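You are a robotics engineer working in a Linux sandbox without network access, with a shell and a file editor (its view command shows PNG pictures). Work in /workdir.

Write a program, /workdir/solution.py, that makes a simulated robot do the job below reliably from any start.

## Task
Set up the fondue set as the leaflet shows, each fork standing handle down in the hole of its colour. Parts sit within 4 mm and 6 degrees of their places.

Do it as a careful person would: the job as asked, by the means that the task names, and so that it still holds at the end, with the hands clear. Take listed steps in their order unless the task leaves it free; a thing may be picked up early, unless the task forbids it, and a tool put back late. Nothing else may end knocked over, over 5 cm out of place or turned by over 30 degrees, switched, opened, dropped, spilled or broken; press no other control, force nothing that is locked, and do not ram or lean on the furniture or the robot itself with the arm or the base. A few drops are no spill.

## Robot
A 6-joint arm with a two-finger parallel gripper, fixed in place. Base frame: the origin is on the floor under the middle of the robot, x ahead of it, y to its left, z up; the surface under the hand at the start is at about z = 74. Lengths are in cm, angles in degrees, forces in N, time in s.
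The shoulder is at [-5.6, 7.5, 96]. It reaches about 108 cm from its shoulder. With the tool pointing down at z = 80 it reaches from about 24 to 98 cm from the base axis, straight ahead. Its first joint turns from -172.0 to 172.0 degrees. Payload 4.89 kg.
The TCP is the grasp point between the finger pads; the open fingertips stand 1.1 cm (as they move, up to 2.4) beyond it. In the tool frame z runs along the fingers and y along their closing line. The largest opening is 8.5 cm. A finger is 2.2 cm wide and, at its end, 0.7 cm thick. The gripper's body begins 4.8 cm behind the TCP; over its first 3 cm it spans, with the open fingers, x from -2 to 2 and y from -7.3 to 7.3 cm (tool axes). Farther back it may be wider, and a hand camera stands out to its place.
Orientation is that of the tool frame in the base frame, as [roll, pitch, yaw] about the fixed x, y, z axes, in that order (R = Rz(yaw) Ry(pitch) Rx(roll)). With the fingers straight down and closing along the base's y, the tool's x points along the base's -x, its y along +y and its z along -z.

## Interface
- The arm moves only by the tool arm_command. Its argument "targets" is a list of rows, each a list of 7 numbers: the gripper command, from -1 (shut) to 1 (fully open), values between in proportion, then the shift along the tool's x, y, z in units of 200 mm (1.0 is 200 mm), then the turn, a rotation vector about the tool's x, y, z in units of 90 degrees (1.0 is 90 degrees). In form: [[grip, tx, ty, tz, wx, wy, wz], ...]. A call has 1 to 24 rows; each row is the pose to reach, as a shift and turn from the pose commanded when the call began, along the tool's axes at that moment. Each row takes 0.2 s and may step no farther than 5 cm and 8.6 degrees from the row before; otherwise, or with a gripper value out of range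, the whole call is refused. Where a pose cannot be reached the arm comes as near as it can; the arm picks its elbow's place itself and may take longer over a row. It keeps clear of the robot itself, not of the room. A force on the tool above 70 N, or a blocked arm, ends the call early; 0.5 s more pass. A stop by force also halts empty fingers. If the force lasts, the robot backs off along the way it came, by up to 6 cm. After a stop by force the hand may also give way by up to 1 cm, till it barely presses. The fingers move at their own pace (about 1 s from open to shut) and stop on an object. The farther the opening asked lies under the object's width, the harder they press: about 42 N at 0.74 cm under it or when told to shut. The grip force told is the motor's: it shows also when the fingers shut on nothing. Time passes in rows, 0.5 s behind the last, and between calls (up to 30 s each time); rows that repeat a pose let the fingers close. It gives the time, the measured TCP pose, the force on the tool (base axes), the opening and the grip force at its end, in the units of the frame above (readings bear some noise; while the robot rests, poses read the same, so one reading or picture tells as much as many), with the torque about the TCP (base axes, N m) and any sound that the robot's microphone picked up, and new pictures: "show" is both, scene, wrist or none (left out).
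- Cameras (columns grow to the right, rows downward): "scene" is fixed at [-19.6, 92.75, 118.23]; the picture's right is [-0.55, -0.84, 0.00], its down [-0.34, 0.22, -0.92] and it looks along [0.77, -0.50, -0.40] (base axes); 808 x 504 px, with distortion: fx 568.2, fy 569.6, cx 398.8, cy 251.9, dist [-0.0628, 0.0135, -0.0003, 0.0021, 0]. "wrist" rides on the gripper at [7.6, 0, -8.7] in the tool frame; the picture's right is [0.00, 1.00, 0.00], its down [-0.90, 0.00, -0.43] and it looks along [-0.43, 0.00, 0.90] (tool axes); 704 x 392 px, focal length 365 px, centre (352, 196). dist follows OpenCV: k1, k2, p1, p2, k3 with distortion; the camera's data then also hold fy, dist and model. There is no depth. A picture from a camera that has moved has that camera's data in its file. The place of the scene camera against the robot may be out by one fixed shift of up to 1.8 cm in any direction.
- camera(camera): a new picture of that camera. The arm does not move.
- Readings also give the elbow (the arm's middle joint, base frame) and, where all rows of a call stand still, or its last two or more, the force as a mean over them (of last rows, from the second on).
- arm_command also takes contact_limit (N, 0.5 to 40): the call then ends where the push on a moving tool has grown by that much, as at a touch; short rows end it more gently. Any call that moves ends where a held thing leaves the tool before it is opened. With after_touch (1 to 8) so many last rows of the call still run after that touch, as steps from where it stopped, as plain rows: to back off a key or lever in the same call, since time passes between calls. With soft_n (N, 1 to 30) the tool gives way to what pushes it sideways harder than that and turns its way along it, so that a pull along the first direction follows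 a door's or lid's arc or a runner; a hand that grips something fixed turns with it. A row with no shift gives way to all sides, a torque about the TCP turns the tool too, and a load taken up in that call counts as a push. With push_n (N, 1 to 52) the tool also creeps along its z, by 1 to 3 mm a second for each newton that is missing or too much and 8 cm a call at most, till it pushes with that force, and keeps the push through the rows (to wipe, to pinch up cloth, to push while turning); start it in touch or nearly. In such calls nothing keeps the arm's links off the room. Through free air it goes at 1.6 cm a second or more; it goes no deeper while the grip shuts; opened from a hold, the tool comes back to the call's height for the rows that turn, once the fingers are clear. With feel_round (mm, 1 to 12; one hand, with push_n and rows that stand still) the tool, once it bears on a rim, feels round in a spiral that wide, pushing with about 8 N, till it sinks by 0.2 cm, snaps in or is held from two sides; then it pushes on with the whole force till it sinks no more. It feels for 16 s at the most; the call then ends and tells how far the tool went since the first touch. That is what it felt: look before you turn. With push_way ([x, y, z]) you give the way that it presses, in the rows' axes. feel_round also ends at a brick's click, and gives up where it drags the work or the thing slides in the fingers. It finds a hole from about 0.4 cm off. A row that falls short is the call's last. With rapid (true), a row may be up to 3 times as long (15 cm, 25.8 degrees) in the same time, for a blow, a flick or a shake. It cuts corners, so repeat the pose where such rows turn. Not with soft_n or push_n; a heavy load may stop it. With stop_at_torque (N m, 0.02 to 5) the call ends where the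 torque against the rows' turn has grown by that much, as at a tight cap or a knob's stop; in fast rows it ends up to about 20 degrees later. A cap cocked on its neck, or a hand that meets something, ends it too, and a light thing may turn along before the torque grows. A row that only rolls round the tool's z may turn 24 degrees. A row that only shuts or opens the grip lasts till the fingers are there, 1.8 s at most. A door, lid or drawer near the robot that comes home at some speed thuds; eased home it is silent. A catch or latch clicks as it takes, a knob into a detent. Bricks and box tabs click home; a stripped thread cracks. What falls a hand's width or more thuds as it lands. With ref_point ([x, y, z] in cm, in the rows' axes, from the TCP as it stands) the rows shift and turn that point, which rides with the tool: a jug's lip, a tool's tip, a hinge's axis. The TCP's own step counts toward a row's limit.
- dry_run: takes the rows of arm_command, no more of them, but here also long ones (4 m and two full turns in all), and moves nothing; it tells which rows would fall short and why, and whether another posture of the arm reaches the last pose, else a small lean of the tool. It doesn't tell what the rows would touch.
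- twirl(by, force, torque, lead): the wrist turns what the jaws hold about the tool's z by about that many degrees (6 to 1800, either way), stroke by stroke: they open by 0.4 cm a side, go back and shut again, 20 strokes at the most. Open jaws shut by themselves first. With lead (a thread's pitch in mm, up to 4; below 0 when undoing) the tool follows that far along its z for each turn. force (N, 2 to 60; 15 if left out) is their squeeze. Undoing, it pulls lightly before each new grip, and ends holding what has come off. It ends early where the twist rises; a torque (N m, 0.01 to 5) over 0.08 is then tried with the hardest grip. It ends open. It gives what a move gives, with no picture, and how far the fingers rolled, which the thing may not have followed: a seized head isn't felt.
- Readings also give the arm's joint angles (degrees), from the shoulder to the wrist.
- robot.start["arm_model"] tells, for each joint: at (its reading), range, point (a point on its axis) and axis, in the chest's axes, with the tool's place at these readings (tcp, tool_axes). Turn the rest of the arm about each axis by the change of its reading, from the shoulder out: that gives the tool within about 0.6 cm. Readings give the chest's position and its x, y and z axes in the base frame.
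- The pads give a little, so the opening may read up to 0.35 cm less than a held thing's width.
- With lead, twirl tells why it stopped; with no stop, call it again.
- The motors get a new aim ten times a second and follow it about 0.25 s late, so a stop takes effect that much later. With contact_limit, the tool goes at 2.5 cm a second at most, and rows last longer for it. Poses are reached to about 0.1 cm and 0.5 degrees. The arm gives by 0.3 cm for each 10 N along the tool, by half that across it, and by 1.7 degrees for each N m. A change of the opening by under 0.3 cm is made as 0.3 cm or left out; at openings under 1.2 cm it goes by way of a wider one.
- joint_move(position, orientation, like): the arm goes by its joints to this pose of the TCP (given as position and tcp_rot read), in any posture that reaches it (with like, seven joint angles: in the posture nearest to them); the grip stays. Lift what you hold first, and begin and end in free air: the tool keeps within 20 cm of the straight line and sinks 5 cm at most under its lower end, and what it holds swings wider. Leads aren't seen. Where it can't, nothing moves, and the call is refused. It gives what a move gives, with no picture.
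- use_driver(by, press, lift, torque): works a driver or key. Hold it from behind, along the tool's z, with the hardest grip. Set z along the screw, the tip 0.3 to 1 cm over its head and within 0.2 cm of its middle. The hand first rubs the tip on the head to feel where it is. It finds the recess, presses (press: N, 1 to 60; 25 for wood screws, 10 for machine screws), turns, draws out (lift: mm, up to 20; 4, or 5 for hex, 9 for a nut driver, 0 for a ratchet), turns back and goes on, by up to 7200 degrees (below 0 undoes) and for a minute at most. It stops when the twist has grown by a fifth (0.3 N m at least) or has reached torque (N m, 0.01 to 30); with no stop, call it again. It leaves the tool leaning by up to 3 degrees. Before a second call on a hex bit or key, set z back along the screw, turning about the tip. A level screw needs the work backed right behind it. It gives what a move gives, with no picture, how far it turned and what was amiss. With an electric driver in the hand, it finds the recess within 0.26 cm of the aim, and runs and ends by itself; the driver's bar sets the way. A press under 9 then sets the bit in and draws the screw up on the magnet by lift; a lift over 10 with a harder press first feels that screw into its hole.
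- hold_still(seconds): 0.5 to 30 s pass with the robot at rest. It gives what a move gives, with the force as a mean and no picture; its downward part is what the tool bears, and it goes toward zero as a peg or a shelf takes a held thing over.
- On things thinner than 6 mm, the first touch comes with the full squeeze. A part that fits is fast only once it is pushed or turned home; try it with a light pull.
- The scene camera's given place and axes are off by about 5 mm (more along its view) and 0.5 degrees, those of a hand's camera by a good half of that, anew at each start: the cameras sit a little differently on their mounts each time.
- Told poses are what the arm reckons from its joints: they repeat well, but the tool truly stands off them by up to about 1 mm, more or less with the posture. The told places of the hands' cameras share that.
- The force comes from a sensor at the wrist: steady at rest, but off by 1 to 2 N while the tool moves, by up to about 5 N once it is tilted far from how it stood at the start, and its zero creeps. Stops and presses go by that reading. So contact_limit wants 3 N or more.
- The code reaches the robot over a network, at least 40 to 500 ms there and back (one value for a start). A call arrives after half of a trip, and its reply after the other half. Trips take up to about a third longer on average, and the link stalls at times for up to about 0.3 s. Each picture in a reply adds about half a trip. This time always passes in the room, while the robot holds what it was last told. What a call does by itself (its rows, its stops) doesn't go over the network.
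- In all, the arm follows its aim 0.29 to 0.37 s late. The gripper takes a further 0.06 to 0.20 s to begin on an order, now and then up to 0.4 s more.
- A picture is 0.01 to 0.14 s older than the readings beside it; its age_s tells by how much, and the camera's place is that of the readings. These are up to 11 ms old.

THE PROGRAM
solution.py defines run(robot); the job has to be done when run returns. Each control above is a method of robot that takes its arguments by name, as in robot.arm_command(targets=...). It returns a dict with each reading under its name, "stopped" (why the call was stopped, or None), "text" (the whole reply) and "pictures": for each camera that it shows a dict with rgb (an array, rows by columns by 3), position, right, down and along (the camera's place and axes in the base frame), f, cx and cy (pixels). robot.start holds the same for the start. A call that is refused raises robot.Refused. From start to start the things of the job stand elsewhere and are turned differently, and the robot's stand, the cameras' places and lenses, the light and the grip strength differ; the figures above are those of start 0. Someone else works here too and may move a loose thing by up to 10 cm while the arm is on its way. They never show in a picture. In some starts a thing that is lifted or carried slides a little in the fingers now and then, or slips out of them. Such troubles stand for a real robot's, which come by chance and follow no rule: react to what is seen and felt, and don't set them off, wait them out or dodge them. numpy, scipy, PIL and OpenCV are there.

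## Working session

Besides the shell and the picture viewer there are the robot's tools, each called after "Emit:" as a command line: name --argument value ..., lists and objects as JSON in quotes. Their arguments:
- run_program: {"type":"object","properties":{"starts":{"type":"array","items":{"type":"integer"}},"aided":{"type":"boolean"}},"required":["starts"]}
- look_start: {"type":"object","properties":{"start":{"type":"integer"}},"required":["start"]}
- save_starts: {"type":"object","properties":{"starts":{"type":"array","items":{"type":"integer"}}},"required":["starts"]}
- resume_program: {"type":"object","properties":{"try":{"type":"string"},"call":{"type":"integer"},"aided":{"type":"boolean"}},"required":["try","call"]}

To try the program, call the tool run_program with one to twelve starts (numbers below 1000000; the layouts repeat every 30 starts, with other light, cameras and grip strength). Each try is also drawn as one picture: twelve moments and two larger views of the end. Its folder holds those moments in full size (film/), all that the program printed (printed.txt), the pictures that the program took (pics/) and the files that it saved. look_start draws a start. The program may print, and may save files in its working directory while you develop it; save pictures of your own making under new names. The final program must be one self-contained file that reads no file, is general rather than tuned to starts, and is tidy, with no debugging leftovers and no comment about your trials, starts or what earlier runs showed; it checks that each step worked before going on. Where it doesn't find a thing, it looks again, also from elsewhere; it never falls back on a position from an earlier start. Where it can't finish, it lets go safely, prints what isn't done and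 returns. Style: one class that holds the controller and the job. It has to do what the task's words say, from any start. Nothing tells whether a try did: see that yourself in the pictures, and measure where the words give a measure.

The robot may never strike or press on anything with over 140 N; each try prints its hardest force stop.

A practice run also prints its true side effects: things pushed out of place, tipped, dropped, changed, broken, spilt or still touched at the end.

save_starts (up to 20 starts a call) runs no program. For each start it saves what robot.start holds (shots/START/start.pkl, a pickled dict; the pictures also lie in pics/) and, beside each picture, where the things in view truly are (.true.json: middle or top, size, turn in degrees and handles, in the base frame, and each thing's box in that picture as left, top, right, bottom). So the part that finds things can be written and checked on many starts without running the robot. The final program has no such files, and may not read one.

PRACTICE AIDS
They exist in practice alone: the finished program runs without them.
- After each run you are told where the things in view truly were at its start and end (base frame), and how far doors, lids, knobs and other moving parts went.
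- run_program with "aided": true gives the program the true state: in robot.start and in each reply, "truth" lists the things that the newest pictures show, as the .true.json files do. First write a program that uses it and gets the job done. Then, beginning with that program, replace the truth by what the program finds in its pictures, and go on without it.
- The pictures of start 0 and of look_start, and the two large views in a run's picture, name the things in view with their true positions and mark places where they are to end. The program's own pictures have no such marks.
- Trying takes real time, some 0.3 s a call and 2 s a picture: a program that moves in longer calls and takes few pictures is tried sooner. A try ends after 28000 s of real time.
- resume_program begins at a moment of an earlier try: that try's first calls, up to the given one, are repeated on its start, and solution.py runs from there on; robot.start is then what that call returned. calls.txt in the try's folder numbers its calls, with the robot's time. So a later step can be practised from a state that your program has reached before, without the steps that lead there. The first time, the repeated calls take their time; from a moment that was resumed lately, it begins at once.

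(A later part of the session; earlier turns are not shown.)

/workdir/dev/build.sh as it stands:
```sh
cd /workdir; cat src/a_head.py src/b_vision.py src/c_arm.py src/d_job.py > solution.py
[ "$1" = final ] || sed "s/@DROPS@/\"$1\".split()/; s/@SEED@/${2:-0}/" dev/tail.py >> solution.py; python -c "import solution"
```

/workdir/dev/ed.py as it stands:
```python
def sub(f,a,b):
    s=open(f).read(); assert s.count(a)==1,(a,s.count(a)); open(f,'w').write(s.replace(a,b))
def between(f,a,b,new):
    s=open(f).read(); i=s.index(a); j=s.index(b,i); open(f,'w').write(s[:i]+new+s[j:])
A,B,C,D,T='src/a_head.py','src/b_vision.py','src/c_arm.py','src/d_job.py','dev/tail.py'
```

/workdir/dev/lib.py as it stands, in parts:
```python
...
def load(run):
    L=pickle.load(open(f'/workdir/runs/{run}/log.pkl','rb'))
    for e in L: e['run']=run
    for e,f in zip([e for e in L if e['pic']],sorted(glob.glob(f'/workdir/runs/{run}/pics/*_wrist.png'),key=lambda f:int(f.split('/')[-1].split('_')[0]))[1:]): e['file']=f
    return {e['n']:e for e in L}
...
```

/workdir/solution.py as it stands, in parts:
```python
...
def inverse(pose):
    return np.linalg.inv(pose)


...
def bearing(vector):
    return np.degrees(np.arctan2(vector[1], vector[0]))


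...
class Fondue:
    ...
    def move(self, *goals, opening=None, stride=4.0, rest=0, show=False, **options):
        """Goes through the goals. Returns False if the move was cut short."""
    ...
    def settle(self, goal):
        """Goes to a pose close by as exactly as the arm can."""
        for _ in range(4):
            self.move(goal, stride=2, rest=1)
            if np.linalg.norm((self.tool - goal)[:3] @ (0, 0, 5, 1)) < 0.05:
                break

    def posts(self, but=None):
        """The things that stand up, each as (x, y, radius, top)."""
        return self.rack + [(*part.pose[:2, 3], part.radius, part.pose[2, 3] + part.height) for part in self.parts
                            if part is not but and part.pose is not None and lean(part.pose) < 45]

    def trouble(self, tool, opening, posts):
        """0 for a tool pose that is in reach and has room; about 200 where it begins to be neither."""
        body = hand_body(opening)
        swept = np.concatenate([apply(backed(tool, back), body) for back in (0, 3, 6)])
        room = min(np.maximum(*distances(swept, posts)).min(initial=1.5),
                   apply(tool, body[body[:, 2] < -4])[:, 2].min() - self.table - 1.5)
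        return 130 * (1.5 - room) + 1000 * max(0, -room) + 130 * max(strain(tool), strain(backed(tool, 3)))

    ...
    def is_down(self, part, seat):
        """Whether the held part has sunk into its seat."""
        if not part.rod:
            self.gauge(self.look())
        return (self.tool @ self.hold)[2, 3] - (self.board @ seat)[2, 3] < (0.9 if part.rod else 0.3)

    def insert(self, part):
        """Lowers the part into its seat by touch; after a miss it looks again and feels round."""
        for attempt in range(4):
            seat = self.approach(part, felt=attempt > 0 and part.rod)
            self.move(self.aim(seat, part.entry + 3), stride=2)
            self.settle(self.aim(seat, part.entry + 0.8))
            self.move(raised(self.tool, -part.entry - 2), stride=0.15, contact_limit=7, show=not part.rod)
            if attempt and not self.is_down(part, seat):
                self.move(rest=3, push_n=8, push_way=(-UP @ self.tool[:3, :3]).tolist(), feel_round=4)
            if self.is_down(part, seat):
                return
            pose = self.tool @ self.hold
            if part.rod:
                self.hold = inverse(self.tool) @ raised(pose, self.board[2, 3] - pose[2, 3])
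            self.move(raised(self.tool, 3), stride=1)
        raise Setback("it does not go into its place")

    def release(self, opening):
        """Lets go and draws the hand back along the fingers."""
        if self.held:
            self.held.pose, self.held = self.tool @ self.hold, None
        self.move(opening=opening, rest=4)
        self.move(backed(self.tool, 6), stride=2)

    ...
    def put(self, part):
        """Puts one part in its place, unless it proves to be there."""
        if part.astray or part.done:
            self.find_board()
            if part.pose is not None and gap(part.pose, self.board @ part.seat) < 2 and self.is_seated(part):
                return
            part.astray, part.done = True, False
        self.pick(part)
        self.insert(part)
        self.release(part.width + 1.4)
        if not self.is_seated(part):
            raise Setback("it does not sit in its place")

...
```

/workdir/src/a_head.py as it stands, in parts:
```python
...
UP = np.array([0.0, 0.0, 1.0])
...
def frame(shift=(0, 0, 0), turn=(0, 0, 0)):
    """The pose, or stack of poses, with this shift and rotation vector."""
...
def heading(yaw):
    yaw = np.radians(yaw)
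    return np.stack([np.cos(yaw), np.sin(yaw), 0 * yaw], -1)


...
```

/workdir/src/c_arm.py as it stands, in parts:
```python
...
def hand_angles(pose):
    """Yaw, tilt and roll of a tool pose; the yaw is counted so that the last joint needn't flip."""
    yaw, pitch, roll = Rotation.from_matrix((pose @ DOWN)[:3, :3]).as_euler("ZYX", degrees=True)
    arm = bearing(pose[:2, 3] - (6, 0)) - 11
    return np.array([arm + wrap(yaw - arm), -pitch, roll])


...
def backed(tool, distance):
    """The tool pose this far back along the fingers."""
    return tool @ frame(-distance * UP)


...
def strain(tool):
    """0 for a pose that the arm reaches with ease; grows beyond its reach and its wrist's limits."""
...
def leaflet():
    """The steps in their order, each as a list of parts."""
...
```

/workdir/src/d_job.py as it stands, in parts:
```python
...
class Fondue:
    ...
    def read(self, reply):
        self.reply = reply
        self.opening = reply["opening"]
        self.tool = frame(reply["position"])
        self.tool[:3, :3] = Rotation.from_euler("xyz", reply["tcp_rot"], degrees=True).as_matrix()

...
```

View /tmp/leaf.png

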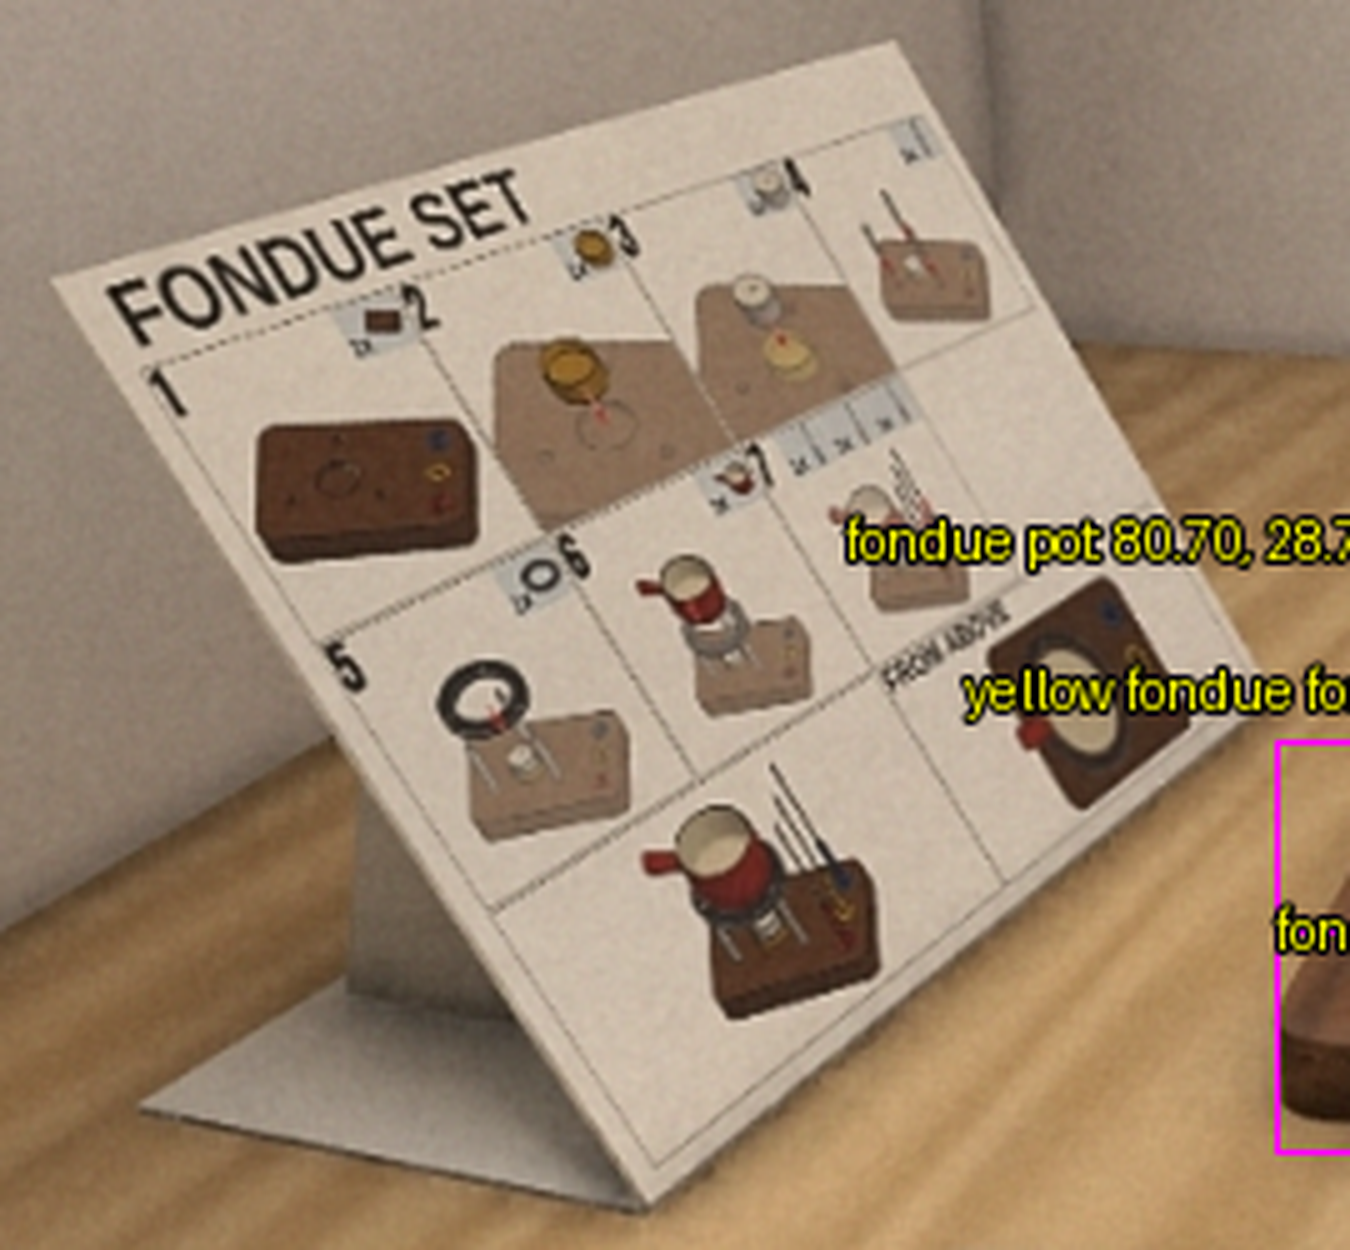

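```bash
cd /workdir && python - <<'E'
import cv2,glob,numpy as np
fs=sorted(glob.glob('runs/003_start0/pics/*_wrist.png'))+sorted(glob.glob('runs/004_start23/pics/*_wrist.png'))[:10]
ims=[]
for f in fs:
    a=cv2.resize(cv2.imread(f),None,fx=.45,fy=.45,interpolation=cv2.INTER_AREA); cv2.putText(a,f[5:8]+' '+f.split('/')[-1][:3],(3,14),0,.5,(0,255,255),2); ims.append(a)
while len(ims)%4: ims.append(ims[0]*0)
cv2.imwrite('/tmp/a.png',np.vstack([np.hstack(ims[i:i+4]) for i in range(0,len(ims),4)]))
E
```

```text
(no output)
```

View /tmp/a.png

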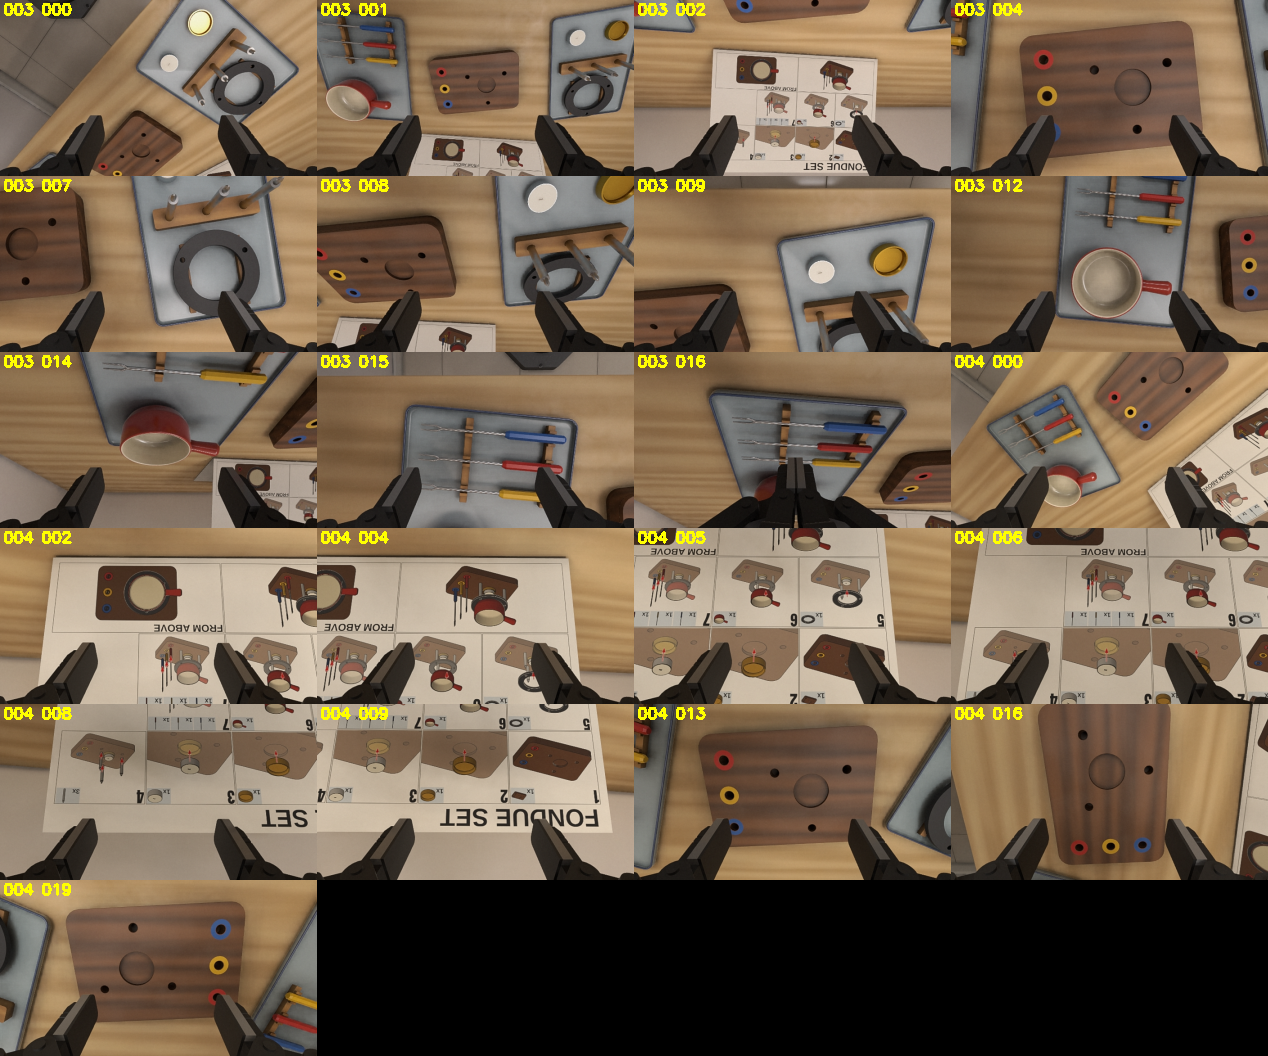

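```bash
cd /workdir && python - <<'E'
import cv2,numpy as np
a=cv2.imread('runs/004_start23/pics/004_wrist.png')[70:230,270:470][::-1,::-1]
b=cv2.imread('runs/004_start23/pics/002_wrist.png')[70:230,200:400][::-1,::-1]
cv2.imwrite('/tmp/a.png',cv2.resize(np.hstack([a,b]),None,fx=4,fy=4,interpolation=cv2.INTER_CUBIC))
E
```

```text
(no output)
```

View /tmp/a.png

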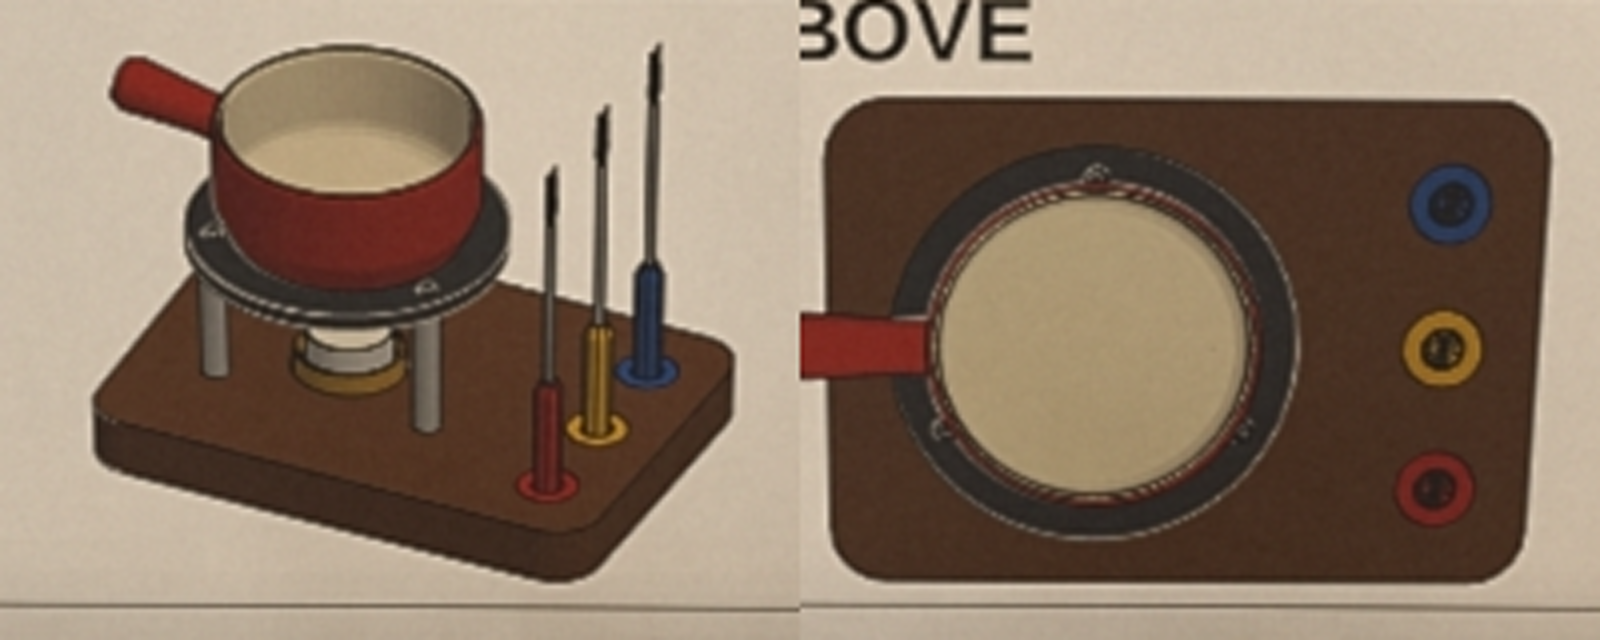

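```bash
cd /workdir && cat > /tmp/tw.py <<'E'
exec(open('/workdir/dev/lib.py').read())
import os,json
res={}
for r in sorted(glob.glob('runs/01[2-8]*')+glob.glob('runs/02[0-4]*')):
    r=os.path.basename(r)
    if not os.path.exists(f'runs/{r}/out.txt'): continue
    s=int(r.split('start')[1])%30
    t=open(f'runs/{r}/out.txt').read().split('\n'); cur=''; o=[]
    for l in t:
        if l.startswith('=='): cur=l
        if 'release' in l and 'fork' in cur and 'turn' in l: o.append(cur.split()[1][0]+l.split('turn ')[1].split()[0])
    if o: res[s]=(r,o,[l for l in t if l.startswith('CAL')][0][:45])
for s in sorted(res): print(s,*res[s])
E
python /tmp/tw.py; cat dev/ik.py | head -60
```

```text
2 015_start2 ['b-4', 'y-1', 'r-0'] CAL [52.64 58.48 76.78] -39.90268438883888 [ 
3 022_start3 ['b0', 'b-0', 'y-0', 'y-0', 'r0', 'r-1'] CAL [49.15 47.77 76.75] -57.69004560343295 [ 
7 024_start7 ['b1', 'y-21', 'r1'] CAL [40.58 48.86 76.76] -35.52093223927625 [ 
8 012_start8 ['b-24', 'y-20', 'r-11'] CAL [52.79 47.77 76.77] -16.199667755965248 [
11 020_start101 ['b0', 'y1', 'r1'] CAL [55.82 54.65 76.85] -55.13320487708327 [ 
14 022_start14 ['b0', 'b-0', 'y1', 'y-1', 'r-0', 'r-1'] CAL [41.1  50.07 76.82] -67.16889513638901 [ 
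15 021_start105 ['b-0', 'y1', 'r0'] CAL [52.14 46.91 76.79] -60.123351535066995 [
18 016_start18 ['b-0', 'y1', 'r0'] CAL [47.62 35.89 76.79] -78.00166182339409 [ 
19 024_start19 ['b178', 'b0', 'y1', 'r-7'] CAL [41.78 54.2  76.79] -54.19719468989365 [ 
21 017_start21 ['b0', 'y0', 'r0'] CAL [45.53 51.64 76.84] -51.248583247551686 [
22 023_start22 ['b0', 'y0', 'r-0'] CAL [49.98 47.75 76.85] -43.36472463339996 [ 
24 023_start24 ['b-176', 'y-1', 'b0', 'r4'] CAL [35.   47.47 76.82] -53.23836642249391 [ 
25 018_start25 ['b-0', 'y1', 'r-0'] CAL [45.41 56.33 76.76] -42.143145798073135 [
26 018_start26 ['b-0', 'y0', 'r0'] CAL [44.91 43.25 76.79] -44.06748578237394 [ 
27 021_start27 ['b0', 'y-0', 'r1'] CAL [44.26 53.33 76.81] -40.34842280338115 [ 
28 018_start28 ['b0', 'y-0', 'r0'] CAL [43.64 53.16 76.82] -48.893749106532255 [
29 021_start29 ['b1', 'y0', 'r1'] CAL [47.46 43.06 76.87] -64.87331978153529 [ 
import sys; sys.path.insert(0,'dev')
from base import *
def ik(p,R):
    a=R[:,2]; W=np.asarray(p)-24.2*a; x,y=W[0]-6,W[1]; rho=np.hypot(x,y)
    t=np.arctan2(y,x)-np.arcsin(13.4/rho); u=np.array([np.cos(t),np.sin(t),0]); n=np.array([-u[1],u[0],0])
    e=np.cross(n,a); s=np.linalg.norm(e); e/=s; W1=W+10*e
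    d=np.hypot((W1-[6,0,0])@u,W1[2]-96)
    j5=np.degrees(np.arccos(a@n)); j6=np.degrees(np.arctan2(-e@R[:,1],e@R[:,0]))
    return np.degrees(t),d,j5,j6,W1[2]
if __name__=='__main__':
    L=pickle.load(open('runs/004_start23/log.pkl','rb'))
    for d in L[::3]: print(np.round(ik(d['position'],Rot.from_euler('xyz',d['tcp_rot'],degrees=True).as_matrix()),1),d['joint angles'])
    for s in range(30):
        T={t['name']:t for f in('scene','wrist') for t in json.load(open(f'shots/{s}/pics/000_{f}.true.json'))['things']}
        b=T['fondue board']; a=np.radians(b['yaw']); x=np.array([np.cos(a),np.sin(a),0]); y=np.array([-x[1],x[0],0])
        p=np.array([*b['centre'][:2],83])+8.9*x+5*y
        o='%2d %4d'%(s,b['yaw'])
        for tilt in (45,55,65):
            r=ik(p,tool_R(b['yaw']+180,tilt)); o+=' | %d: d %.1f j5 %3.0f j6 %4.0f z %.0f'%(tilt,*r[1:])
        f=T['yellow fondue fork']; r=ik(f['centre'],tool_R(f['yaw'],25)); o+=' || d %.1f j5 %3.0f j6 %4.0f'%r[1:4]
        r=ik(p,tool_R(b['yaw']+90,60)); o+=' || side d %.1f j5 %3.0f j6 %4.0f z %.0f'%r[1:]
        print(o)
```

```bash
cd /workdir && cat > /tmp/tw2.py <<'E'
exec(open('/workdir/dev/lib.py').read())
import json
P={p.name:p for p in sum(leaflet(),[])}
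for s in range(30):
    T={t['name']:t for f in('scene','wrist') for t in json.load(open(f'shots/{s}/pics/000_{f}.true.json'))['things']}
    b=T['fondue board']; B=frame(np.array(b['centre'])-3*heading(b['yaw'])+1.4*UP,(0,0,b['yaw']))
    o=[]
    for c in ('blue','yellow','red'):
        p=P[c+' fork']; g=p.grips[0][1]
        best=min(range(-60,65,5),key=lambda t:abs(t)+130*max(strain(B@p.seat@frame(turn=t*UP)@g),strain(backed(B@p.seat@frame(turn=t*UP)@g,3))))
        o.append(best)
    print(s,b['centre'],b['yaw'],o, hand_angles(B@p.seat@g).round())
E
python /tmp/tw2.py
```

```text
0 [55.6, 48.5, 75.4] -39.0 [0, 0, 0] [-39. -65.  -0.]
1 [33.8, 50.0, 75.4] -41.0 [0, 0, 0] [-41. -65.   0.]
2 [55.0, 56.5, 75.4] -40.0 [-5, 0, 0] [-40. -65.  -0.]
3 [50.8, 45.2, 75.4] -58.0 [0, 0, 0] [-58. -65.   0.]
4 [56.2, 46.8, 75.4] -49.0 [0, 0, 0] [-49. -65.   0.]
5 [41.0, 48.0, 75.4] -58.0 [0, 0, 0] [-58. -65.   0.]
6 [62.6, 47.4, 75.4] -31.0 [-20, -15, -5] [-31. -65.  -0.]
7 [43.1, 47.1, 75.4] -35.0 [0, 0, 0] [-35. -65.  -0.]
8 [55.6, 47.0, 75.4] -16.0 [-25, -15, -10] [-16. -65.  -0.]
9 [52.1, 45.6, 75.4] -68.0 [0, 0, 0] [-68. -65.  -0.]
10 [43.7, 44.1, 75.4] -39.0 [0, 0, 0] [-39. -65.  -0.]
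11 [57.5, 52.2, 75.4] -55.0 [0, 0, 0] [-55. -65.   0.]
12 [48.0, 48.3, 75.4] -37.0 [0, 0, 0] [-37. -65.  -0.]
13 [54.3, 47.1, 75.4] -61.0 [0, 0, 0] [-61. -65.  -0.]
14 [42.3, 47.3, 75.4] -67.0 [0, 0, 0] [-67. -65.  -0.]
15 [53.6, 44.3, 75.4] -60.0 [0, 0, 0] [-60. -65.   0.]
16 [49.5, 48.2, 75.4] -26.0 [0, 0, 0] [-26. -65.   0.]
17 [44.1, 37.0, 75.4] -43.0 [0, 0, 0] [-43. -65.   0.]
18 [48.3, 33.0, 75.4] -78.0 [0, 0, 0] [-78. -65.   0.]
19 [43.6, 51.8, 75.4] -54.0 [0, 0, 0] [-54. -65.   0.]
20 [47.6, 39.8, 75.4] -16.0 [0, 0, 0] [-16. -65.  -0.]
21 [47.4, 49.4, 75.4] -51.0 [0, 0, 0] [-51. -65.   0.]
22 [52.2, 45.7, 75.4] -44.0 [0, 0, 0] [-44. -65.   0.]
23 [52.0, 38.8, 75.4] -42.0 [0, 0, 0] [-42. -65.   0.]
24 [36.8, 45.1, 75.4] -53.0 [0, 0, 0] [-53. -65.  -0.]
25 [47.6, 54.4, 75.4] -42.0 [0, 0, 0] [-42. -65.   0.]
26 [47.1, 41.1, 75.4] -44.0 [0, 0, 0] [-44. -65.   0.]
27 [46.6, 51.4, 75.4] -40.0 [0, 0, 0] [-40. -65.  -0.]
28 [45.6, 50.9, 75.4] -49.0 [0, 0, 0] [-49. -65.   0.]
29 [48.7, 40.3, 75.4] -65.0 [0, 0, 0] [-65. -65.  -0.]
```

```bash
cd /workdir && cp solution.py /tmp/solution_025.py && cp -r src /tmp/src_025 && python - <<'E'
exec(open('dev/ed.py').read())
sub(D,'''        """Lowers the part into its seat by touch; after a miss it looks again and feels round."""''',
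'''        """Lowers the part into its seat by touch; after a miss it looks again and feels round. Returns the seat."""''')
sub(D,'''            if self.is_down(part, seat):
                return
''','''            if self.is_down(part, seat):
                return seat
''')
sub(D,'''    def release(self, opening):''','''    def line_up(self, part, askew):
        """Turns a fork in its hole, stroke by stroke, by the angle that the arm could not reach."""
        strokes = int(abs(askew) + 10) // 14
        tool, axis = self.tool, frame((self.tool @ self.hold)[:3, 3])
        wound = axis @ frame(turn=askew / max(strokes, 1) * UP) @ inverse(axis) @ tool
        for _ in range(strokes if self.trouble(wound, part.open, self.posts(part)) < 150 else 0):
            self.move(opening=part.open, rest=4)
            self.settle(wound)
            self.move(opening=part.squeeze, rest=5)
            self.settle(tool)

    def release(self, opening):''')
sub(D,'''        self.insert(part)
''','''        seat = self.insert(part)
        if "fork" in part.name:
            self.line_up(part, bearing(seat[:2, 0]))
''')
E
sh dev/build.sh; cat dev/brief.sh
```

```text
# recovery trace
for r in "$@"; do echo "#### $r"; grep -E '^(==|DROP|SETBACK|HUNT|END|Trace|  File|[A-Za-z]*Error)|LIES| grip |STOP (pick|insert>app)' runs/$r/out.txt | awk '/^==/{if($2$3!=last){h=$0;last=$2$3;show=0}else{show=1};next} /^(SETBACK|HUNT|END|Trace)/{show=1} show{if(h){print h;h=""};print}' | grep -v 'TEST DROP' | sed 's/pick>sight>//; s/insert>approach>//; s/  */ /g; s/array//g; s/stopped in row//' | cut -c1-200; done
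```

Emit:
run_program --starts '[6,8,32]' --aided true

```text
start 6: the program ran to its end; ended at 668 s after 242 calls; force stops 0; side effects: none; picture: runs/026_start6/film.png
truly, at the start (base frame, cm): fondue board middle [62.6, 47.4, 75.4], turned -31.0 degrees; stand leg middle [33.9, 71.2, 79.4], turned -48.0 degrees; stand leg middle [37.9, 66.7, 79.4], turned -48.0 degrees; stand leg middle [41.9, 62.3, 79.4], turned -48.0 degrees; candle cup middle [28.6, 65.2, 75.2], turned -48.0 degrees; tea light middle [35.2, 57.7, 75.2], turned -48.0 degrees; pot ring middle [45.3, 73.4, 75.7], turned -48.0 degrees; fondue pot middle [85.3, 29.2, 77.6], turned -42.0 degrees; red fondue fork middle [74.8, 17.8, 76.0], turned 140.0 degrees; yellow fondue fork middle [77.5, 20.8, 76.0], turned 140.0 degrees; blue fondue fork middle [72.2, 14.8, 76.0], turned 140.0 degrees; burner tray middle [39.4, 68.1, 75.0], turned -48.0 degrees
truly, at the end (base frame, cm): fondue board middle [62.7, 47.4, 75.4], turned -31.0 degrees; stand leg middle [62.9, 43.9, 79.6], turned -34.0 degrees; stand leg middle [63.1, 53.9, 79.6], turned -78.0 degrees; stand leg middle [54.3, 49.1, 79.6], turned -94.0 degrees; candle cup middle [60.1, 48.9, 77.0], turned -49.0 degrees; tea light middle [60.1, 48.9, 77.9], turned -51.0 degrees; pot ring middle [60.1, 49.0, 83.8], turned -32.0 degrees; fondue pot middle [58.1, 50.2, 86.6], turned -31.0 degrees; red fondue fork middle [67.6, 38.5, 84.2], turned 147.0 degrees; yellow fondue fork middle [70.2, 42.8, 84.2], turned 149.0 degrees; blue fondue fork middle [72.8, 47.1, 84.2], turned 144.0 degrees; pot tray middle [80.6, 24.0, 75.1], turned -42.0 degrees; fondue set leaflet middle [84.4, 68.5, 87.3], turned -49.0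 degrees
The fondue set is set up.

start 8: the program ran to its end; ended at 616 s after 243 calls; force stops 0; side effects: none; picture: runs/026_start8/film.png
truly, at the start (base frame, cm): fondue board middle [55.6, 47.0, 75.4], turned -16.0 degrees; stand leg middle [24.5, 72.3, 79.4], turned -39.0 degrees; stand leg middle [29.2, 68.6, 79.4], turned -39.0 degrees; stand leg middle [33.9, 64.8, 79.4], turned -39.0 degrees; candle cup middle [20.3, 65.5, 75.2], turned -39.0 degrees; tea light middle [28.1, 59.2, 75.2], turned -39.0 degrees; pot ring middle [35.5, 76.4, 75.7], turned -39.0 degrees; fondue pot middle [83.1, 28.8, 77.6], turned -48.0 degrees; red fondue fork middle [71.4, 18.6, 76.0], turned 134.0 degrees; yellow fondue fork middle [74.4, 21.3, 76.0], turned 134.0 degrees; blue fondue fork middle [68.4, 16.0, 76.0], turned 134.0 degrees; burner tray middle [30.5, 70.1, 75.0], turned -39.0 degrees
truly, at the end (base frame, cm): fondue board middle [55.6, 47.0, 75.4], turned -16.0 degrees; stand leg middle [56.8, 43.6, 79.6], turned -24.0 degrees; stand leg middle [54.3, 53.4, 79.6], turned -54.0 degrees; stand leg middle [47.1, 46.4, 79.6], turned -69.0 degrees; candle cup middle [52.8, 47.8, 77.0], turned -40.0 degrees; tea light middle [52.8, 47.7, 77.9], turned -25.0 degrees; pot ring middle [52.7, 47.9, 83.8], turned -16.0 degrees; fondue pot middle [50.5, 48.5, 86.6], turned -16.0 degrees; red fondue fork middle [62.7, 39.7, 84.2], turned 161.0 degrees; yellow fondue fork middle [64.2, 44.6, 84.2], turned 163.0 degrees; blue fondue fork middle [65.4, 49.4, 84.2], turned 164.0 degrees; pot tray middle [77.8, 24.2, 75.1], turned -48.0 degrees; fondue set leaflet middle [77.5, 72.9, 87.3], turned -49.0 degrees
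The fondue set is set up.

start 32: the program ran to its end; ended at 582 s after 207 calls; force stops 0; side effects: none; picture: runs/026_start32/film.png
truly, at the start (base frame, cm): fondue board middle [55.0, 56.5, 75.4], turned -40.0 degrees; stand leg middle [26.4, 79.7, 79.4], turned -53.0 degrees; stand leg middle [30.0, 74.9, 79.4], turned -53.0 degrees; stand leg middle [33.6, 70.2, 79.4], turned -53.0 degrees; candle cup middle [20.6, 74.1, 75.2], turned -53.0 degrees; tea light middle [26.7, 66.1, 75.2], turned -53.0 degrees; pot ring middle [37.9, 81.0, 75.7], turned -53.0 degrees; fondue pot middle [83.2, 35.4, 77.6], turned -56.0 degrees; red fondue fork middle [70.3, 26.9, 76.0], turned 126.0 degrees; yellow fondue fork middle [73.6, 29.2, 76.0], turned 126.0 degrees; blue fondue fork middle [67.0, 24.7, 76.0], turned 126.0 degrees; burner tray middle [31.6, 76.1, 75.0], turned -53.0 degrees
truly, at the end (base frame, cm): fondue board middle [55.0, 56.5, 75.4], turned -40.0 degrees; stand leg middle [54.7, 53.0, 79.6], turned -53.0 degrees; stand leg middle [56.4, 62.9, 79.6], turned -82.0 degrees; stand leg middle [47.0, 59.5, 79.6], turned -98.0 degrees; candle cup middle [52.7, 58.5, 77.0], turned -63.0 degrees; tea light middle [52.6, 58.4, 77.9], turned -81.0 degrees; pot ring middle [52.8, 58.5, 83.8], turned -40.0 degrees; fondue pot middle [50.9, 60.1, 86.6], turned -40.0 degrees; red fondue fork middle [58.5, 47.0, 84.2], turned 140.0 degrees; yellow fondue fork middle [61.8, 50.9, 84.2], turned 140.0 degrees; blue fondue fork middle [65.0, 54.7, 84.2], turned 140.0 degrees; pot tray middle [77.4, 31.5, 75.1], turned -56.0 degrees; fondue set leaflet middle [79.3, 76.9, 87.3], turned -58.0 degrees
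The fondue set is set up.
```

```bash
cd /workdir && cat > /tmp/lu.py <<'E'
exec(open('/workdir/dev/lib.py').read())
for r in sys.argv[1:]:
    L=load(r); print(r)
    for n,d in L.items():
        if 'line_up' in d['where'] or (n+1 in L and 'line_up' in L[n+1]['where']): print(n,d['cur'],d['where'],np.array(d['position']),hand_angles(tool(d)).round(1),d['opening'],d['force'],d['stopped'] and d['stopped'][:30])
E
python /tmp/lu.py 026_start6 026_start8; grep -E "is_seated  m|SETBACK|STOP.*line" runs/026_start6/out.txt runs/026_start8/out.txt | cut -c1-190
```

```text
026_start6
163 blue fork insert [73.54 46.02 80.98] [-52.2 -63.9  -0.9] 1.16 [0.9, -0.3, -2.7] stopped in row 24: the force o
164 blue fork line_up [73.48 46.1  81.01] [-52.2 -63.9  -0.9] 2.83 [0.9, -0.5, -3.7] None
165 blue fork line_up>settle [73.38 45.83 80.95] [-62.1 -64.   -1.1] 2.83 [0.8, -0.2, -3.6] None
166 blue fork line_up>settle [73.3  45.89 80.94] [-62.6 -63.9  -1.1] 2.83 [1.7, 0.0, -3.6] None
167 blue fork line_up>settle [73.36 46.   80.96] [-62.6 -64.   -1.1] 2.83 [1.4, 0.0, -3.4] None
168 blue fork line_up>settle [73.38 45.83 81.07] [-61.7 -63.5  -0.7] 2.83 [1.6, -0.4, -4.0] None
169 blue fork line_up [73.38 45.83 81.07] [-61.7 -63.5  -0.7] 1.19 [1.2, -0.2, -3.5] None
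170 blue fork line_up>settle [73.58 45.97 81.06] [-52.4 -64.   -0.9] 1.16 [1.5, -1.9, -1.3] None
171 blue fork line_up>settle [73.57 45.97 81.06] [-51.7 -64.   -0.7] 1.16 [1.9, -1.8, 1.9] None
172 blue fork line_up>settle [73.55 45.97 81.06] [-52.1 -64.   -0.5] 1.16 [3.3, -2.8, 3.1] None
173 blue fork line_up>settle [73.55 45.97 81.06] [-52.  -64.   -0.5] 1.16 [3.4, -3.0, 3.4] None
174 blue fork line_up [73.56 45.97 81.06] [-52.2 -64.   -0.7] 2.75 [0.4, 0.0, -3.7] None
175 blue fork line_up>settle [73.21 46.07 80.62] [-61.8 -63.7  -1. ] 2.75 [1.2, -0.1, -3.6] None
176 blue fork line_up>settle [73.31 45.87 81.01] [-62.3 -63.7  -1. ] 2.75 [1.2, -0.2, -4.2] None
177 blue fork line_up [73.3  45.87 81.01] [-62.3 -63.7  -1. ] 1.24 [1.4, -0.1, -4.0] None
178 blue fork line_up>settle [73.61 46.06 81.  ] [-53.  -64.1  -1.4] 1.19 [0.4, -1.5, -1.3] None
179 blue fork line_up>settle [73.53 46.03 81.  ] [-51.  -63.9   0.2] 1.19 [0.4, 0.3, -0.5] None
202 yellow fork insert [71.   41.88 81.08] [-46.  -64.6   0.3] 1.16 [0.0, -0.1, -3.7] stopped in row 24: the force o
203 yellow fork line_up [71.   41.88 81.08] [-46.  -64.6   0.3] 2.83 [0.5, -0.3, -3.9] None
204 yellow fork line_up>settle [70.72 41.75 81.04] [-61.4 -64.9  -0.2] 2.83 [1.3, -0.5, -3.4] None
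205 yellow fork line_up>settle [70.72 41.75 81.04] [-61.1 -64.4   0.2] 2.83 [0.9, 0.0, -3.9] None
206 yellow fork line_up>settle [70.74 41.59 81.16] [-61.  -64.4   0.2] 2.83 [0.5, 0.3, -4.5] None
207 yellow fork line_up>settle [70.67 41.63 81.05] [-60.5 -65.1   0.9] 2.83 [1.6, -0.1, -3.9] None
208 yellow fork line_up [70.72 41.71 81.07] [-60.6 -65.1   0.7] 1.19 [0.7, -0.4, -3.9] None
209 yellow fork line_up>settle [70.95 41.93 81.06] [-45.9 -64.6   0.7] 1.19 [0.1, -0.8, -3.5] None
210 yellow fork line_up>settle [71.03 41.89 81.07] [-46.5 -64.6  -0.5] 1.19 [-0.1, -0.2, -4.3] None
229 red fork insert [68.62 37.72 80.95] [-36.8 -65.2  -0.6] 1.16 [-0.1, -0.3, -3.1] stopped in row 24: the force o
230 red fork line_up [68.62 37.72 80.95] [-36.8 -65.2  -0.6] 2.83 [0.2, -0.7, -3.9] None
231 red fork line_up>settle [68.5  37.59 80.96] [-41.7 -65.2  -0.6] 2.83 [0.3, -0.5, -4.2] None
232 red fork line_up>settle [68.56 37.7  80.99] [-41.6 -65.2  -0.6] 2.83 [0.5, -0.4, -3.6] None
233 red fork line_up>settle [68.57 37.55 80.88] [-42.1 -65.2  -0.6] 2.83 [0.4, -0.1, -4.1] None
234 red fork line_up>settle [68.57 37.67 80.99] [-41.6 -65.2  -0.6] 2.83 [0.1, -0.3, -4.1] None
235 red fork line_up [68.56 37.66 80.99] [-41.7 -65.2  -0.7] 1.16 [-0.3, -1.0, -3.9] None
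236 red fork line_up>settle [68.58 37.66 80.99] [-36.6 -65.1  -0.2] 1.16 [0.9, 0.6, -1.6] None
237 red fork line_up>settle [68.62 37.7  80.98] [-37.4 -65.3  -1.2] 1.16 [-0.3, -1.2, 0.3] None
026_start8
166 blue fork insert [66.52 48.42 80.94] [-41.9 -64.7  -0.8] 1.16 [0.8, 1.4, 4.4] stopped in row 24: the force o
167 blue fork line_up [66.52 48.42 80.94] [-41.9 -64.7  -0.7] 2.84 [0.3, 1.4, 3.4] None
168 blue fork line_up>settle [66.29 48.2  80.96] [-54.2 -64.8  -0.9] 2.84 [0.5, 0.8, 4.0] None
169 blue fork line_up>settle [66.29 48.2  80.93] [-54.  -64.5  -0. ] 2.84 [0.6, 0.6, 4.1] None
170 blue fork line_up [66.29 48.21 80.93] [-54.  -64.5  -0. ] 1.21 [0.7, 0.3, 4.7] None
171 blue fork line_up>settle [66.54 48.38 80.94] [-41.8 -64.7  -0.9] 1.21 [0.4, 0.6, 4.2] None
172 blue fork line_up>settle [66.56 48.47 80.93] [-42.  -64.7  -1.1] 1.21 [0.3, -0.5, 3.6] None
173 blue fork line_up [66.56 48.47 80.93] [-42.  -64.7  -1.1] 2.75 [0.6, 0.5, 3.6] None
174 blue fork line_up>settle [66.23 48.23 80.92] [-54.1 -64.9  -0.3] 2.75 [0.3, 0.4, 4.0] None
175 blue fork line_up>settle [66.37 48.23 80.94] [-54.8 -64.5  -1. ] 2.75 [0.2, 0.8, 3.8] None
176 blue fork line_up>settle [66.25 48.15 80.96] [-53.6 -64.9  -0.2] 2.75 [0.8, 0.8, 4.6] None
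177 blue fork line_up>settle [66.35 48.21 80.96] [-54.8 -64.5  -1. ] 2.75 [-0.1, 1.2, 4.4] None
178 blue fork line_up [66.35 48.21 80.96] [-54.8 -64.6  -1. ] 1.24 [0.2, 0.8, 4.3] None
179 blue fork line_up>settle [66.52 48.4  80.94] [-42.6 -64.8  -1.5] 1.24 [0.5, 0.8, 4.1] None
203 yellow fork insert [65.32 43.71 81.05] [-31.  -65.2   0.8] 1.16 [0.7, 0.6, 4.5] stopped in row 24: the force o
204 yellow fork line_up [65.32 43.71 81.05] [-31.  -65.2   0.8] 2.84 [0.5, 0.5, 4.0] None
205 yellow fork line_up>settle [65.17 43.45 81.03] [-46.4 -65.    0.3] 2.84 [1.0, 1.1, 4.1] None
206 yellow fork line_up>settle [64.99 43.45 81.02] [-45.7 -65.4   1.2] 2.84 [0.7, 0.7, 4.0] None
207 yellow fork line_up>settle [65.09 43.35 81.04] [-46.4 -65.    0.3] 2.84 [0.6, 0.7, 5.0] None
208 yellow fork line_up>settle [65.07 43.43 81.13] [-45.7 -65.4   1.2] 2.84 [0.0, 0.8, 3.9] None
209 yellow fork line_up [65.1  43.44 81.03] [-45.7 -65.4   1.1] 1.21 [0.0, 0.8, 4.4] None
210 yellow fork line_up>settle [65.35 43.73 81.08] [-31.3 -64.9   0.5] 1.21 [0.5, 1.0, 4.3] None
231 red fork insert [63.92 39.05 81.01] [-26.1 -65.4   0.1] 1.16 [0.5, 0.5, 5.2] stopped in row 24: the force o
232 red fork line_up [63.92 39.05 81.02] [-26.1 -65.4   0.1] 2.84 [0.6, 0.7, 4.7] None
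233 red fork line_up>settle [63.76 38.87 81.03] [-36.  -65.5   0. ] 2.84 [0.2, 0.6, 4.3] None
234 red fork line_up>settle [63.88 38.88 80.99] [-36.  -65.5   0. ] 2.84 [0.3, 0.3, 3.9] None
235 red fork line_up>settle [63.78 38.88 81.02] [-36.  -65.1   0.6] 2.84 [0.6, 0.6, 4.1] None
236 red fork line_up>settle [63.76 38.8  80.99] [-36.  -65.5  -0. ] 2.84 [0.6, 0.8, 4.2] None
237 red fork line_up [63.85 38.8  81.01] [-36.  -65.5  -0. ] 1.21 [0.3, 0.5, 4.2] None
238 red fork line_up>settle [63.87 39.02 81.05] [-26.  -65.2   0.4] 1.21 [2.0, 1.1, 4.7] None
runs/026_start6/out.txt:  #31 is_seated  m [0.88 0.8 ] e 0.89 50 d [ 0.07 -0.1   0.09] [ 0.6 -0.2  0. ] err [-0.07 -0.   -0.03] lean 0.6/0 yaw -31.2/-49.0
runs/026_start6/out.txt:  #51 is_seated  m [0.95 0.92] e 0.92 39 d [ 0.05 -0.15  0.06] [0.3 0.7 0. ] err [-0.11 -0.08  0.  ] lean 0.7/0 yaw -31.3/-51.0
runs/026_start6/out.txt:  #71 is_seated  m [0.68 0.84] e 0.84 36 d [ 0.03 -0.06  0.07] [ 0.   0.1 -0. ] err [-0.11 -0.04 -0.05] lean 0.0/0 yaw -31.2/-94.0
runs/026_start6/out.txt:  #87 is_seated  m [0.76 0.81] e 0.81 34 d [-0.04  0.    0.01] [ 0. -0.  0.] err [-0.08 -0.02 -0.08] lean 0.1/0 yaw -31.2/-78.0
runs/026_start6/out.txt:  #103 is_seated  m [0.77 0.68] e 0.68 29 d [ 0.01 -0.04  0.05] [-0.   0.2 -0. ] err [-0.16 -0.05 -0.07] lean 0.2/0 yaw -31.2/-34.0
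runs/026_start6/out.txt:  #122 is_seated  m [0.82 0.71] e 0.85 120 d [ 0.06 -0.04  0.  ] [-0.4  0.4 -0.3] err [-0.06 -0.07 -0.08] lean 0.6/0 yaw -31.6/-32.0
runs/026_start6/out.txt:  #142 is_seated  m [0.96 0.87] e 0.96 77 d [ 0.1  -0.12  0.03] [0.1 0.5 0.1] err [-0.14 -0.03 -0.05] lean 0.4/0 yaw -31.0/-31.0
runs/026_start6/out.txt:  #183 is_seated  m [0.38 0.73] e 0.73 38 d [0.01 0.01 0.01] [-0.1  0.1  0. ] err [-0.11 -0.01 -0.08] lean 0.1/0 yaw -31.3/143.0
runs/026_start6/out.txt:  #214 is_seated  m [0.63 0.61] e 0.61 32 d [ 0.06 -0.12  0.05] [-0.  0. -0.] err [-0.07 -0.06 -0.05] lean 0.1/0 yaw -31.3/149.0
runs/026_start6/out.txt:  #241 is_seated  m [0.61 0.66] e 0.66 35 d [ 0.02 -0.09  0.03] [-0.1  0.  -0. ] err [-0.11 -0.03 -0.04] lean 0.2/0 yaw -31.2/147.0
runs/026_start8/out.txt:  #28 is_seated  m [0.83 0.77] e 0.89 50 d [-0.   -0.04  0.05] [ 1.3 -0.4  0.2] err [ 0.07 -0.08 -0.04] lean 1.3/0 yaw -16.2/-40.0
runs/026_start8/out.txt:  #46 is_seated  m [0.97 0.93] e 0.93 38 d [ 0.06 -0.08 -0.  ] [ 1.1 -0.3  0. ] err [ 0.05 -0.03 -0.02] lean 1.2/0 yaw -16.4/-25.0
runs/026_start8/out.txt:  #64 is_seated  m [0.63 0.71] e 0.71 30 d [ 0.01  0.   -0.  ] [ 0.1  0.2 -0. ] err [ 0.05 -0.04 -0.09] lean 0.2/0 yaw -16.4/-69.0
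runs/026_start8/out.txt:  #85 is_seated  m [0.66 0.77] e 0.77 32 d [ 0.   -0.   -0.01] [ 0.1  0.1 -0. ] err [ 0.09 -0.07 -0.08] lean 0.1/0 yaw -16.3/-54.0
runs/026_start8/out.txt:  #107 is_seated  m [0.66 0.67] e 0.67 27 d [ 0.02 -0.01 -0.01] [0.  0.5 0. ] err [ 0.   -0.03 -0.06] lean 0.5/0 yaw -16.4/-24.0
runs/026_start8/out.txt:  #129 is_seated  m [0.79 0.83] e 0.83 118 d [ 0.    0.09 -0.08] [-0.4  0.2  0.2] err [ 0.06 -0.07 -0.12] lean 0.5/0 yaw -16.1/-16.0
runs/026_start8/out.txt:  #148 is_seated  m [0.93 0.77] e 0.96 77 d [ 0.08  0.01 -0.04] [0.6 0.3 0.6] err [ 0.01 -0.06 -0.06] lean 0.6/0 yaw -16.0/-16.0
runs/026_start8/out.txt:  #183 is_seated  m [0.18 0.69] e 0.69 37 d [-0.07  0.03 -0.09] [ 0.   0.1 -0. ] err [ 0.08 -0.02 -0.13] lean 0.1/0 yaw -16.4/164.0
runs/026_start8/out.txt:  #184 is_seated  m [0.18 0.69 0.65] e 0.65 34 d [-0.02  0.03 -0.11] [ 0.1  0.1 -0. ] err [ 0.08 -0.02 -0.14] lean 0.2/0 yaw -16.4/164.0
runs/026_start8/out.txt:  #214 is_seated  m [0.6  0.61] e 0.61 32 d [ 0.07 -0.04  0.03] [ 0.1  0.1 -0. ] err [ 0.01 -0.13 -0.05] lean 0.1/0 yaw -16.4/163.0
runs/026_start8/out.txt:  #242 is_seated  m [0.61 0.62] e 0.62 33 d [-0.03  0.01 -0.04] [ 0.1  0.2 -0. ] err [ 0.04 -0.05 -0.09] lean 0.2/0 yaw -16.4/161.0
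```

```bash
cd /workdir && python - <<'E'
exec(open('dev/ed.py').read())
sub(D,'''            self.move(opening=part.squeeze, rest=5)
            self.settle(tool)
''','''            self.move(opening=part.squeeze, rest=5)
            self.move(tool, rest=1)
''')
E
sed -n 28,50p runs/025_start217/calls.txt | cut -c1-220; echo; sed -n 28,80p runs/025_start220/calls.txt | cut -c1-220; cat dev/pp.py
```

```text
28 98.9 s arm_command
29 102.6 s arm_command
30 105.4 s arm_command
31 107.1 s arm_command
32 110.4 s arm_command
33 115.2 s arm_command
34 120.3 s arm_command
35 125.4 s arm_command
36 126.9 s arm_command
37 131.6 s arm_command
38 132.9 s arm_command
39 134.2 s arm_command
40 136.6 s arm_command
41 138.7 s arm_command
42 140.4 s arm_command
43 144.8 s arm_command
44 148.9 s arm_command
45 153.0 s arm_command
46 159.8 s arm_command
47 164.3 s arm_command
48 169.1 s arm_command
49 182.1 s arm_command
50 183.7 s arm_command

28 103.8 s arm_command
29 105.1 s arm_command
30 108.7 s arm_command
31 111.6 s arm_command
32 113.4 s arm_command
33 116.8 s arm_command
34 121.6 s arm_command
35 126.8 s arm_command
36 132.1 s arm_command
37 133.7 s arm_command
38 138.4 s arm_command
39 139.8 s arm_command
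40 141.2 s arm_command
41 142.7 s arm_command
42 144.1 s arm_command
43 146.5 s arm_command
44 148.4 s arm_command
45 150.5 s arm_command
46 152.3 s arm_command
47 156.3 s arm_command
48 160.2 s arm_command
49 164.4 s arm_command
50 171.6 s arm_command
51 176.2 s arm_command
52 180.7 s arm_command
53 193.2 s arm_command
54 194.8 s arm_command
55 199.6 s arm_command
56 201.0 s arm_command
57 202.4 s arm_command
58 203.8 s arm_command
59 205.2 s arm_command
60 207.9 s arm_command
61 209.8 s arm_command
62 213.9 s arm_command
63 216.5 s arm_command
64 218.3 s arm_command
65 221.1 s arm_command
66 224.0 s arm_command
67 228.2 s arm_command
68 234.8 s arm_command
69 239.4 s arm_command
70 244.0 s arm_command
71 253.2 s arm_command
72 254.8 s arm_command
73 259.6 s arm_command
74 261.0 s arm_command
75 263.6 s arm_command
76 265.6 s arm_command
77 271.4 s arm_command
78 273.2 s arm_command
79 274.9 s arm_command
80 276.4 s arm_command
import cv2,glob,sys,numpy as np
run,a,b=sys.argv[1],int(sys.argv[2]),int(sys.argv[3]); sc=float(sys.argv[4]) if len(sys.argv)>4 else .6; cols=int(sys.argv[5]) if len(sys.argv)>5 else 3
n=lambda f:int(f.split('/')[-1].split('_')[0])
fs=[f for f in sorted(glob.glob(f'/workdir/runs/{run}/pics/*_wrist.png'),key=n) if a<=n(f)<=b]
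ims=[cv2.putText(cv2.resize(cv2.imread(f),None,fx=sc,fy=sc,interpolation=cv2.INTER_AREA),str(n(f)),(5,16),0,.55,(0,255,255),2) for f in fs]
while len(ims)%cols: ims.append(ims[0]*0)
cv2.imwrite('/tmp/a.png',np.vstack([np.hstack(ims[i:i+cols]) for i in range(0,len(ims),cols)])); print([n(f) for f in fs])
```

```bash
cd /workdir && python dev/pp.py 025_start217 33 56 0.55 3 && cp /tmp/a.png /tmp/b.png && python dev/pp.py 025_start220 34 78 0.55 3
```

```text
[35, 42, 46, 48, 49, 51]
[37, 44, 48, 50, 51, 53, 67, 68, 70, 71, 73, 74, 76]
```

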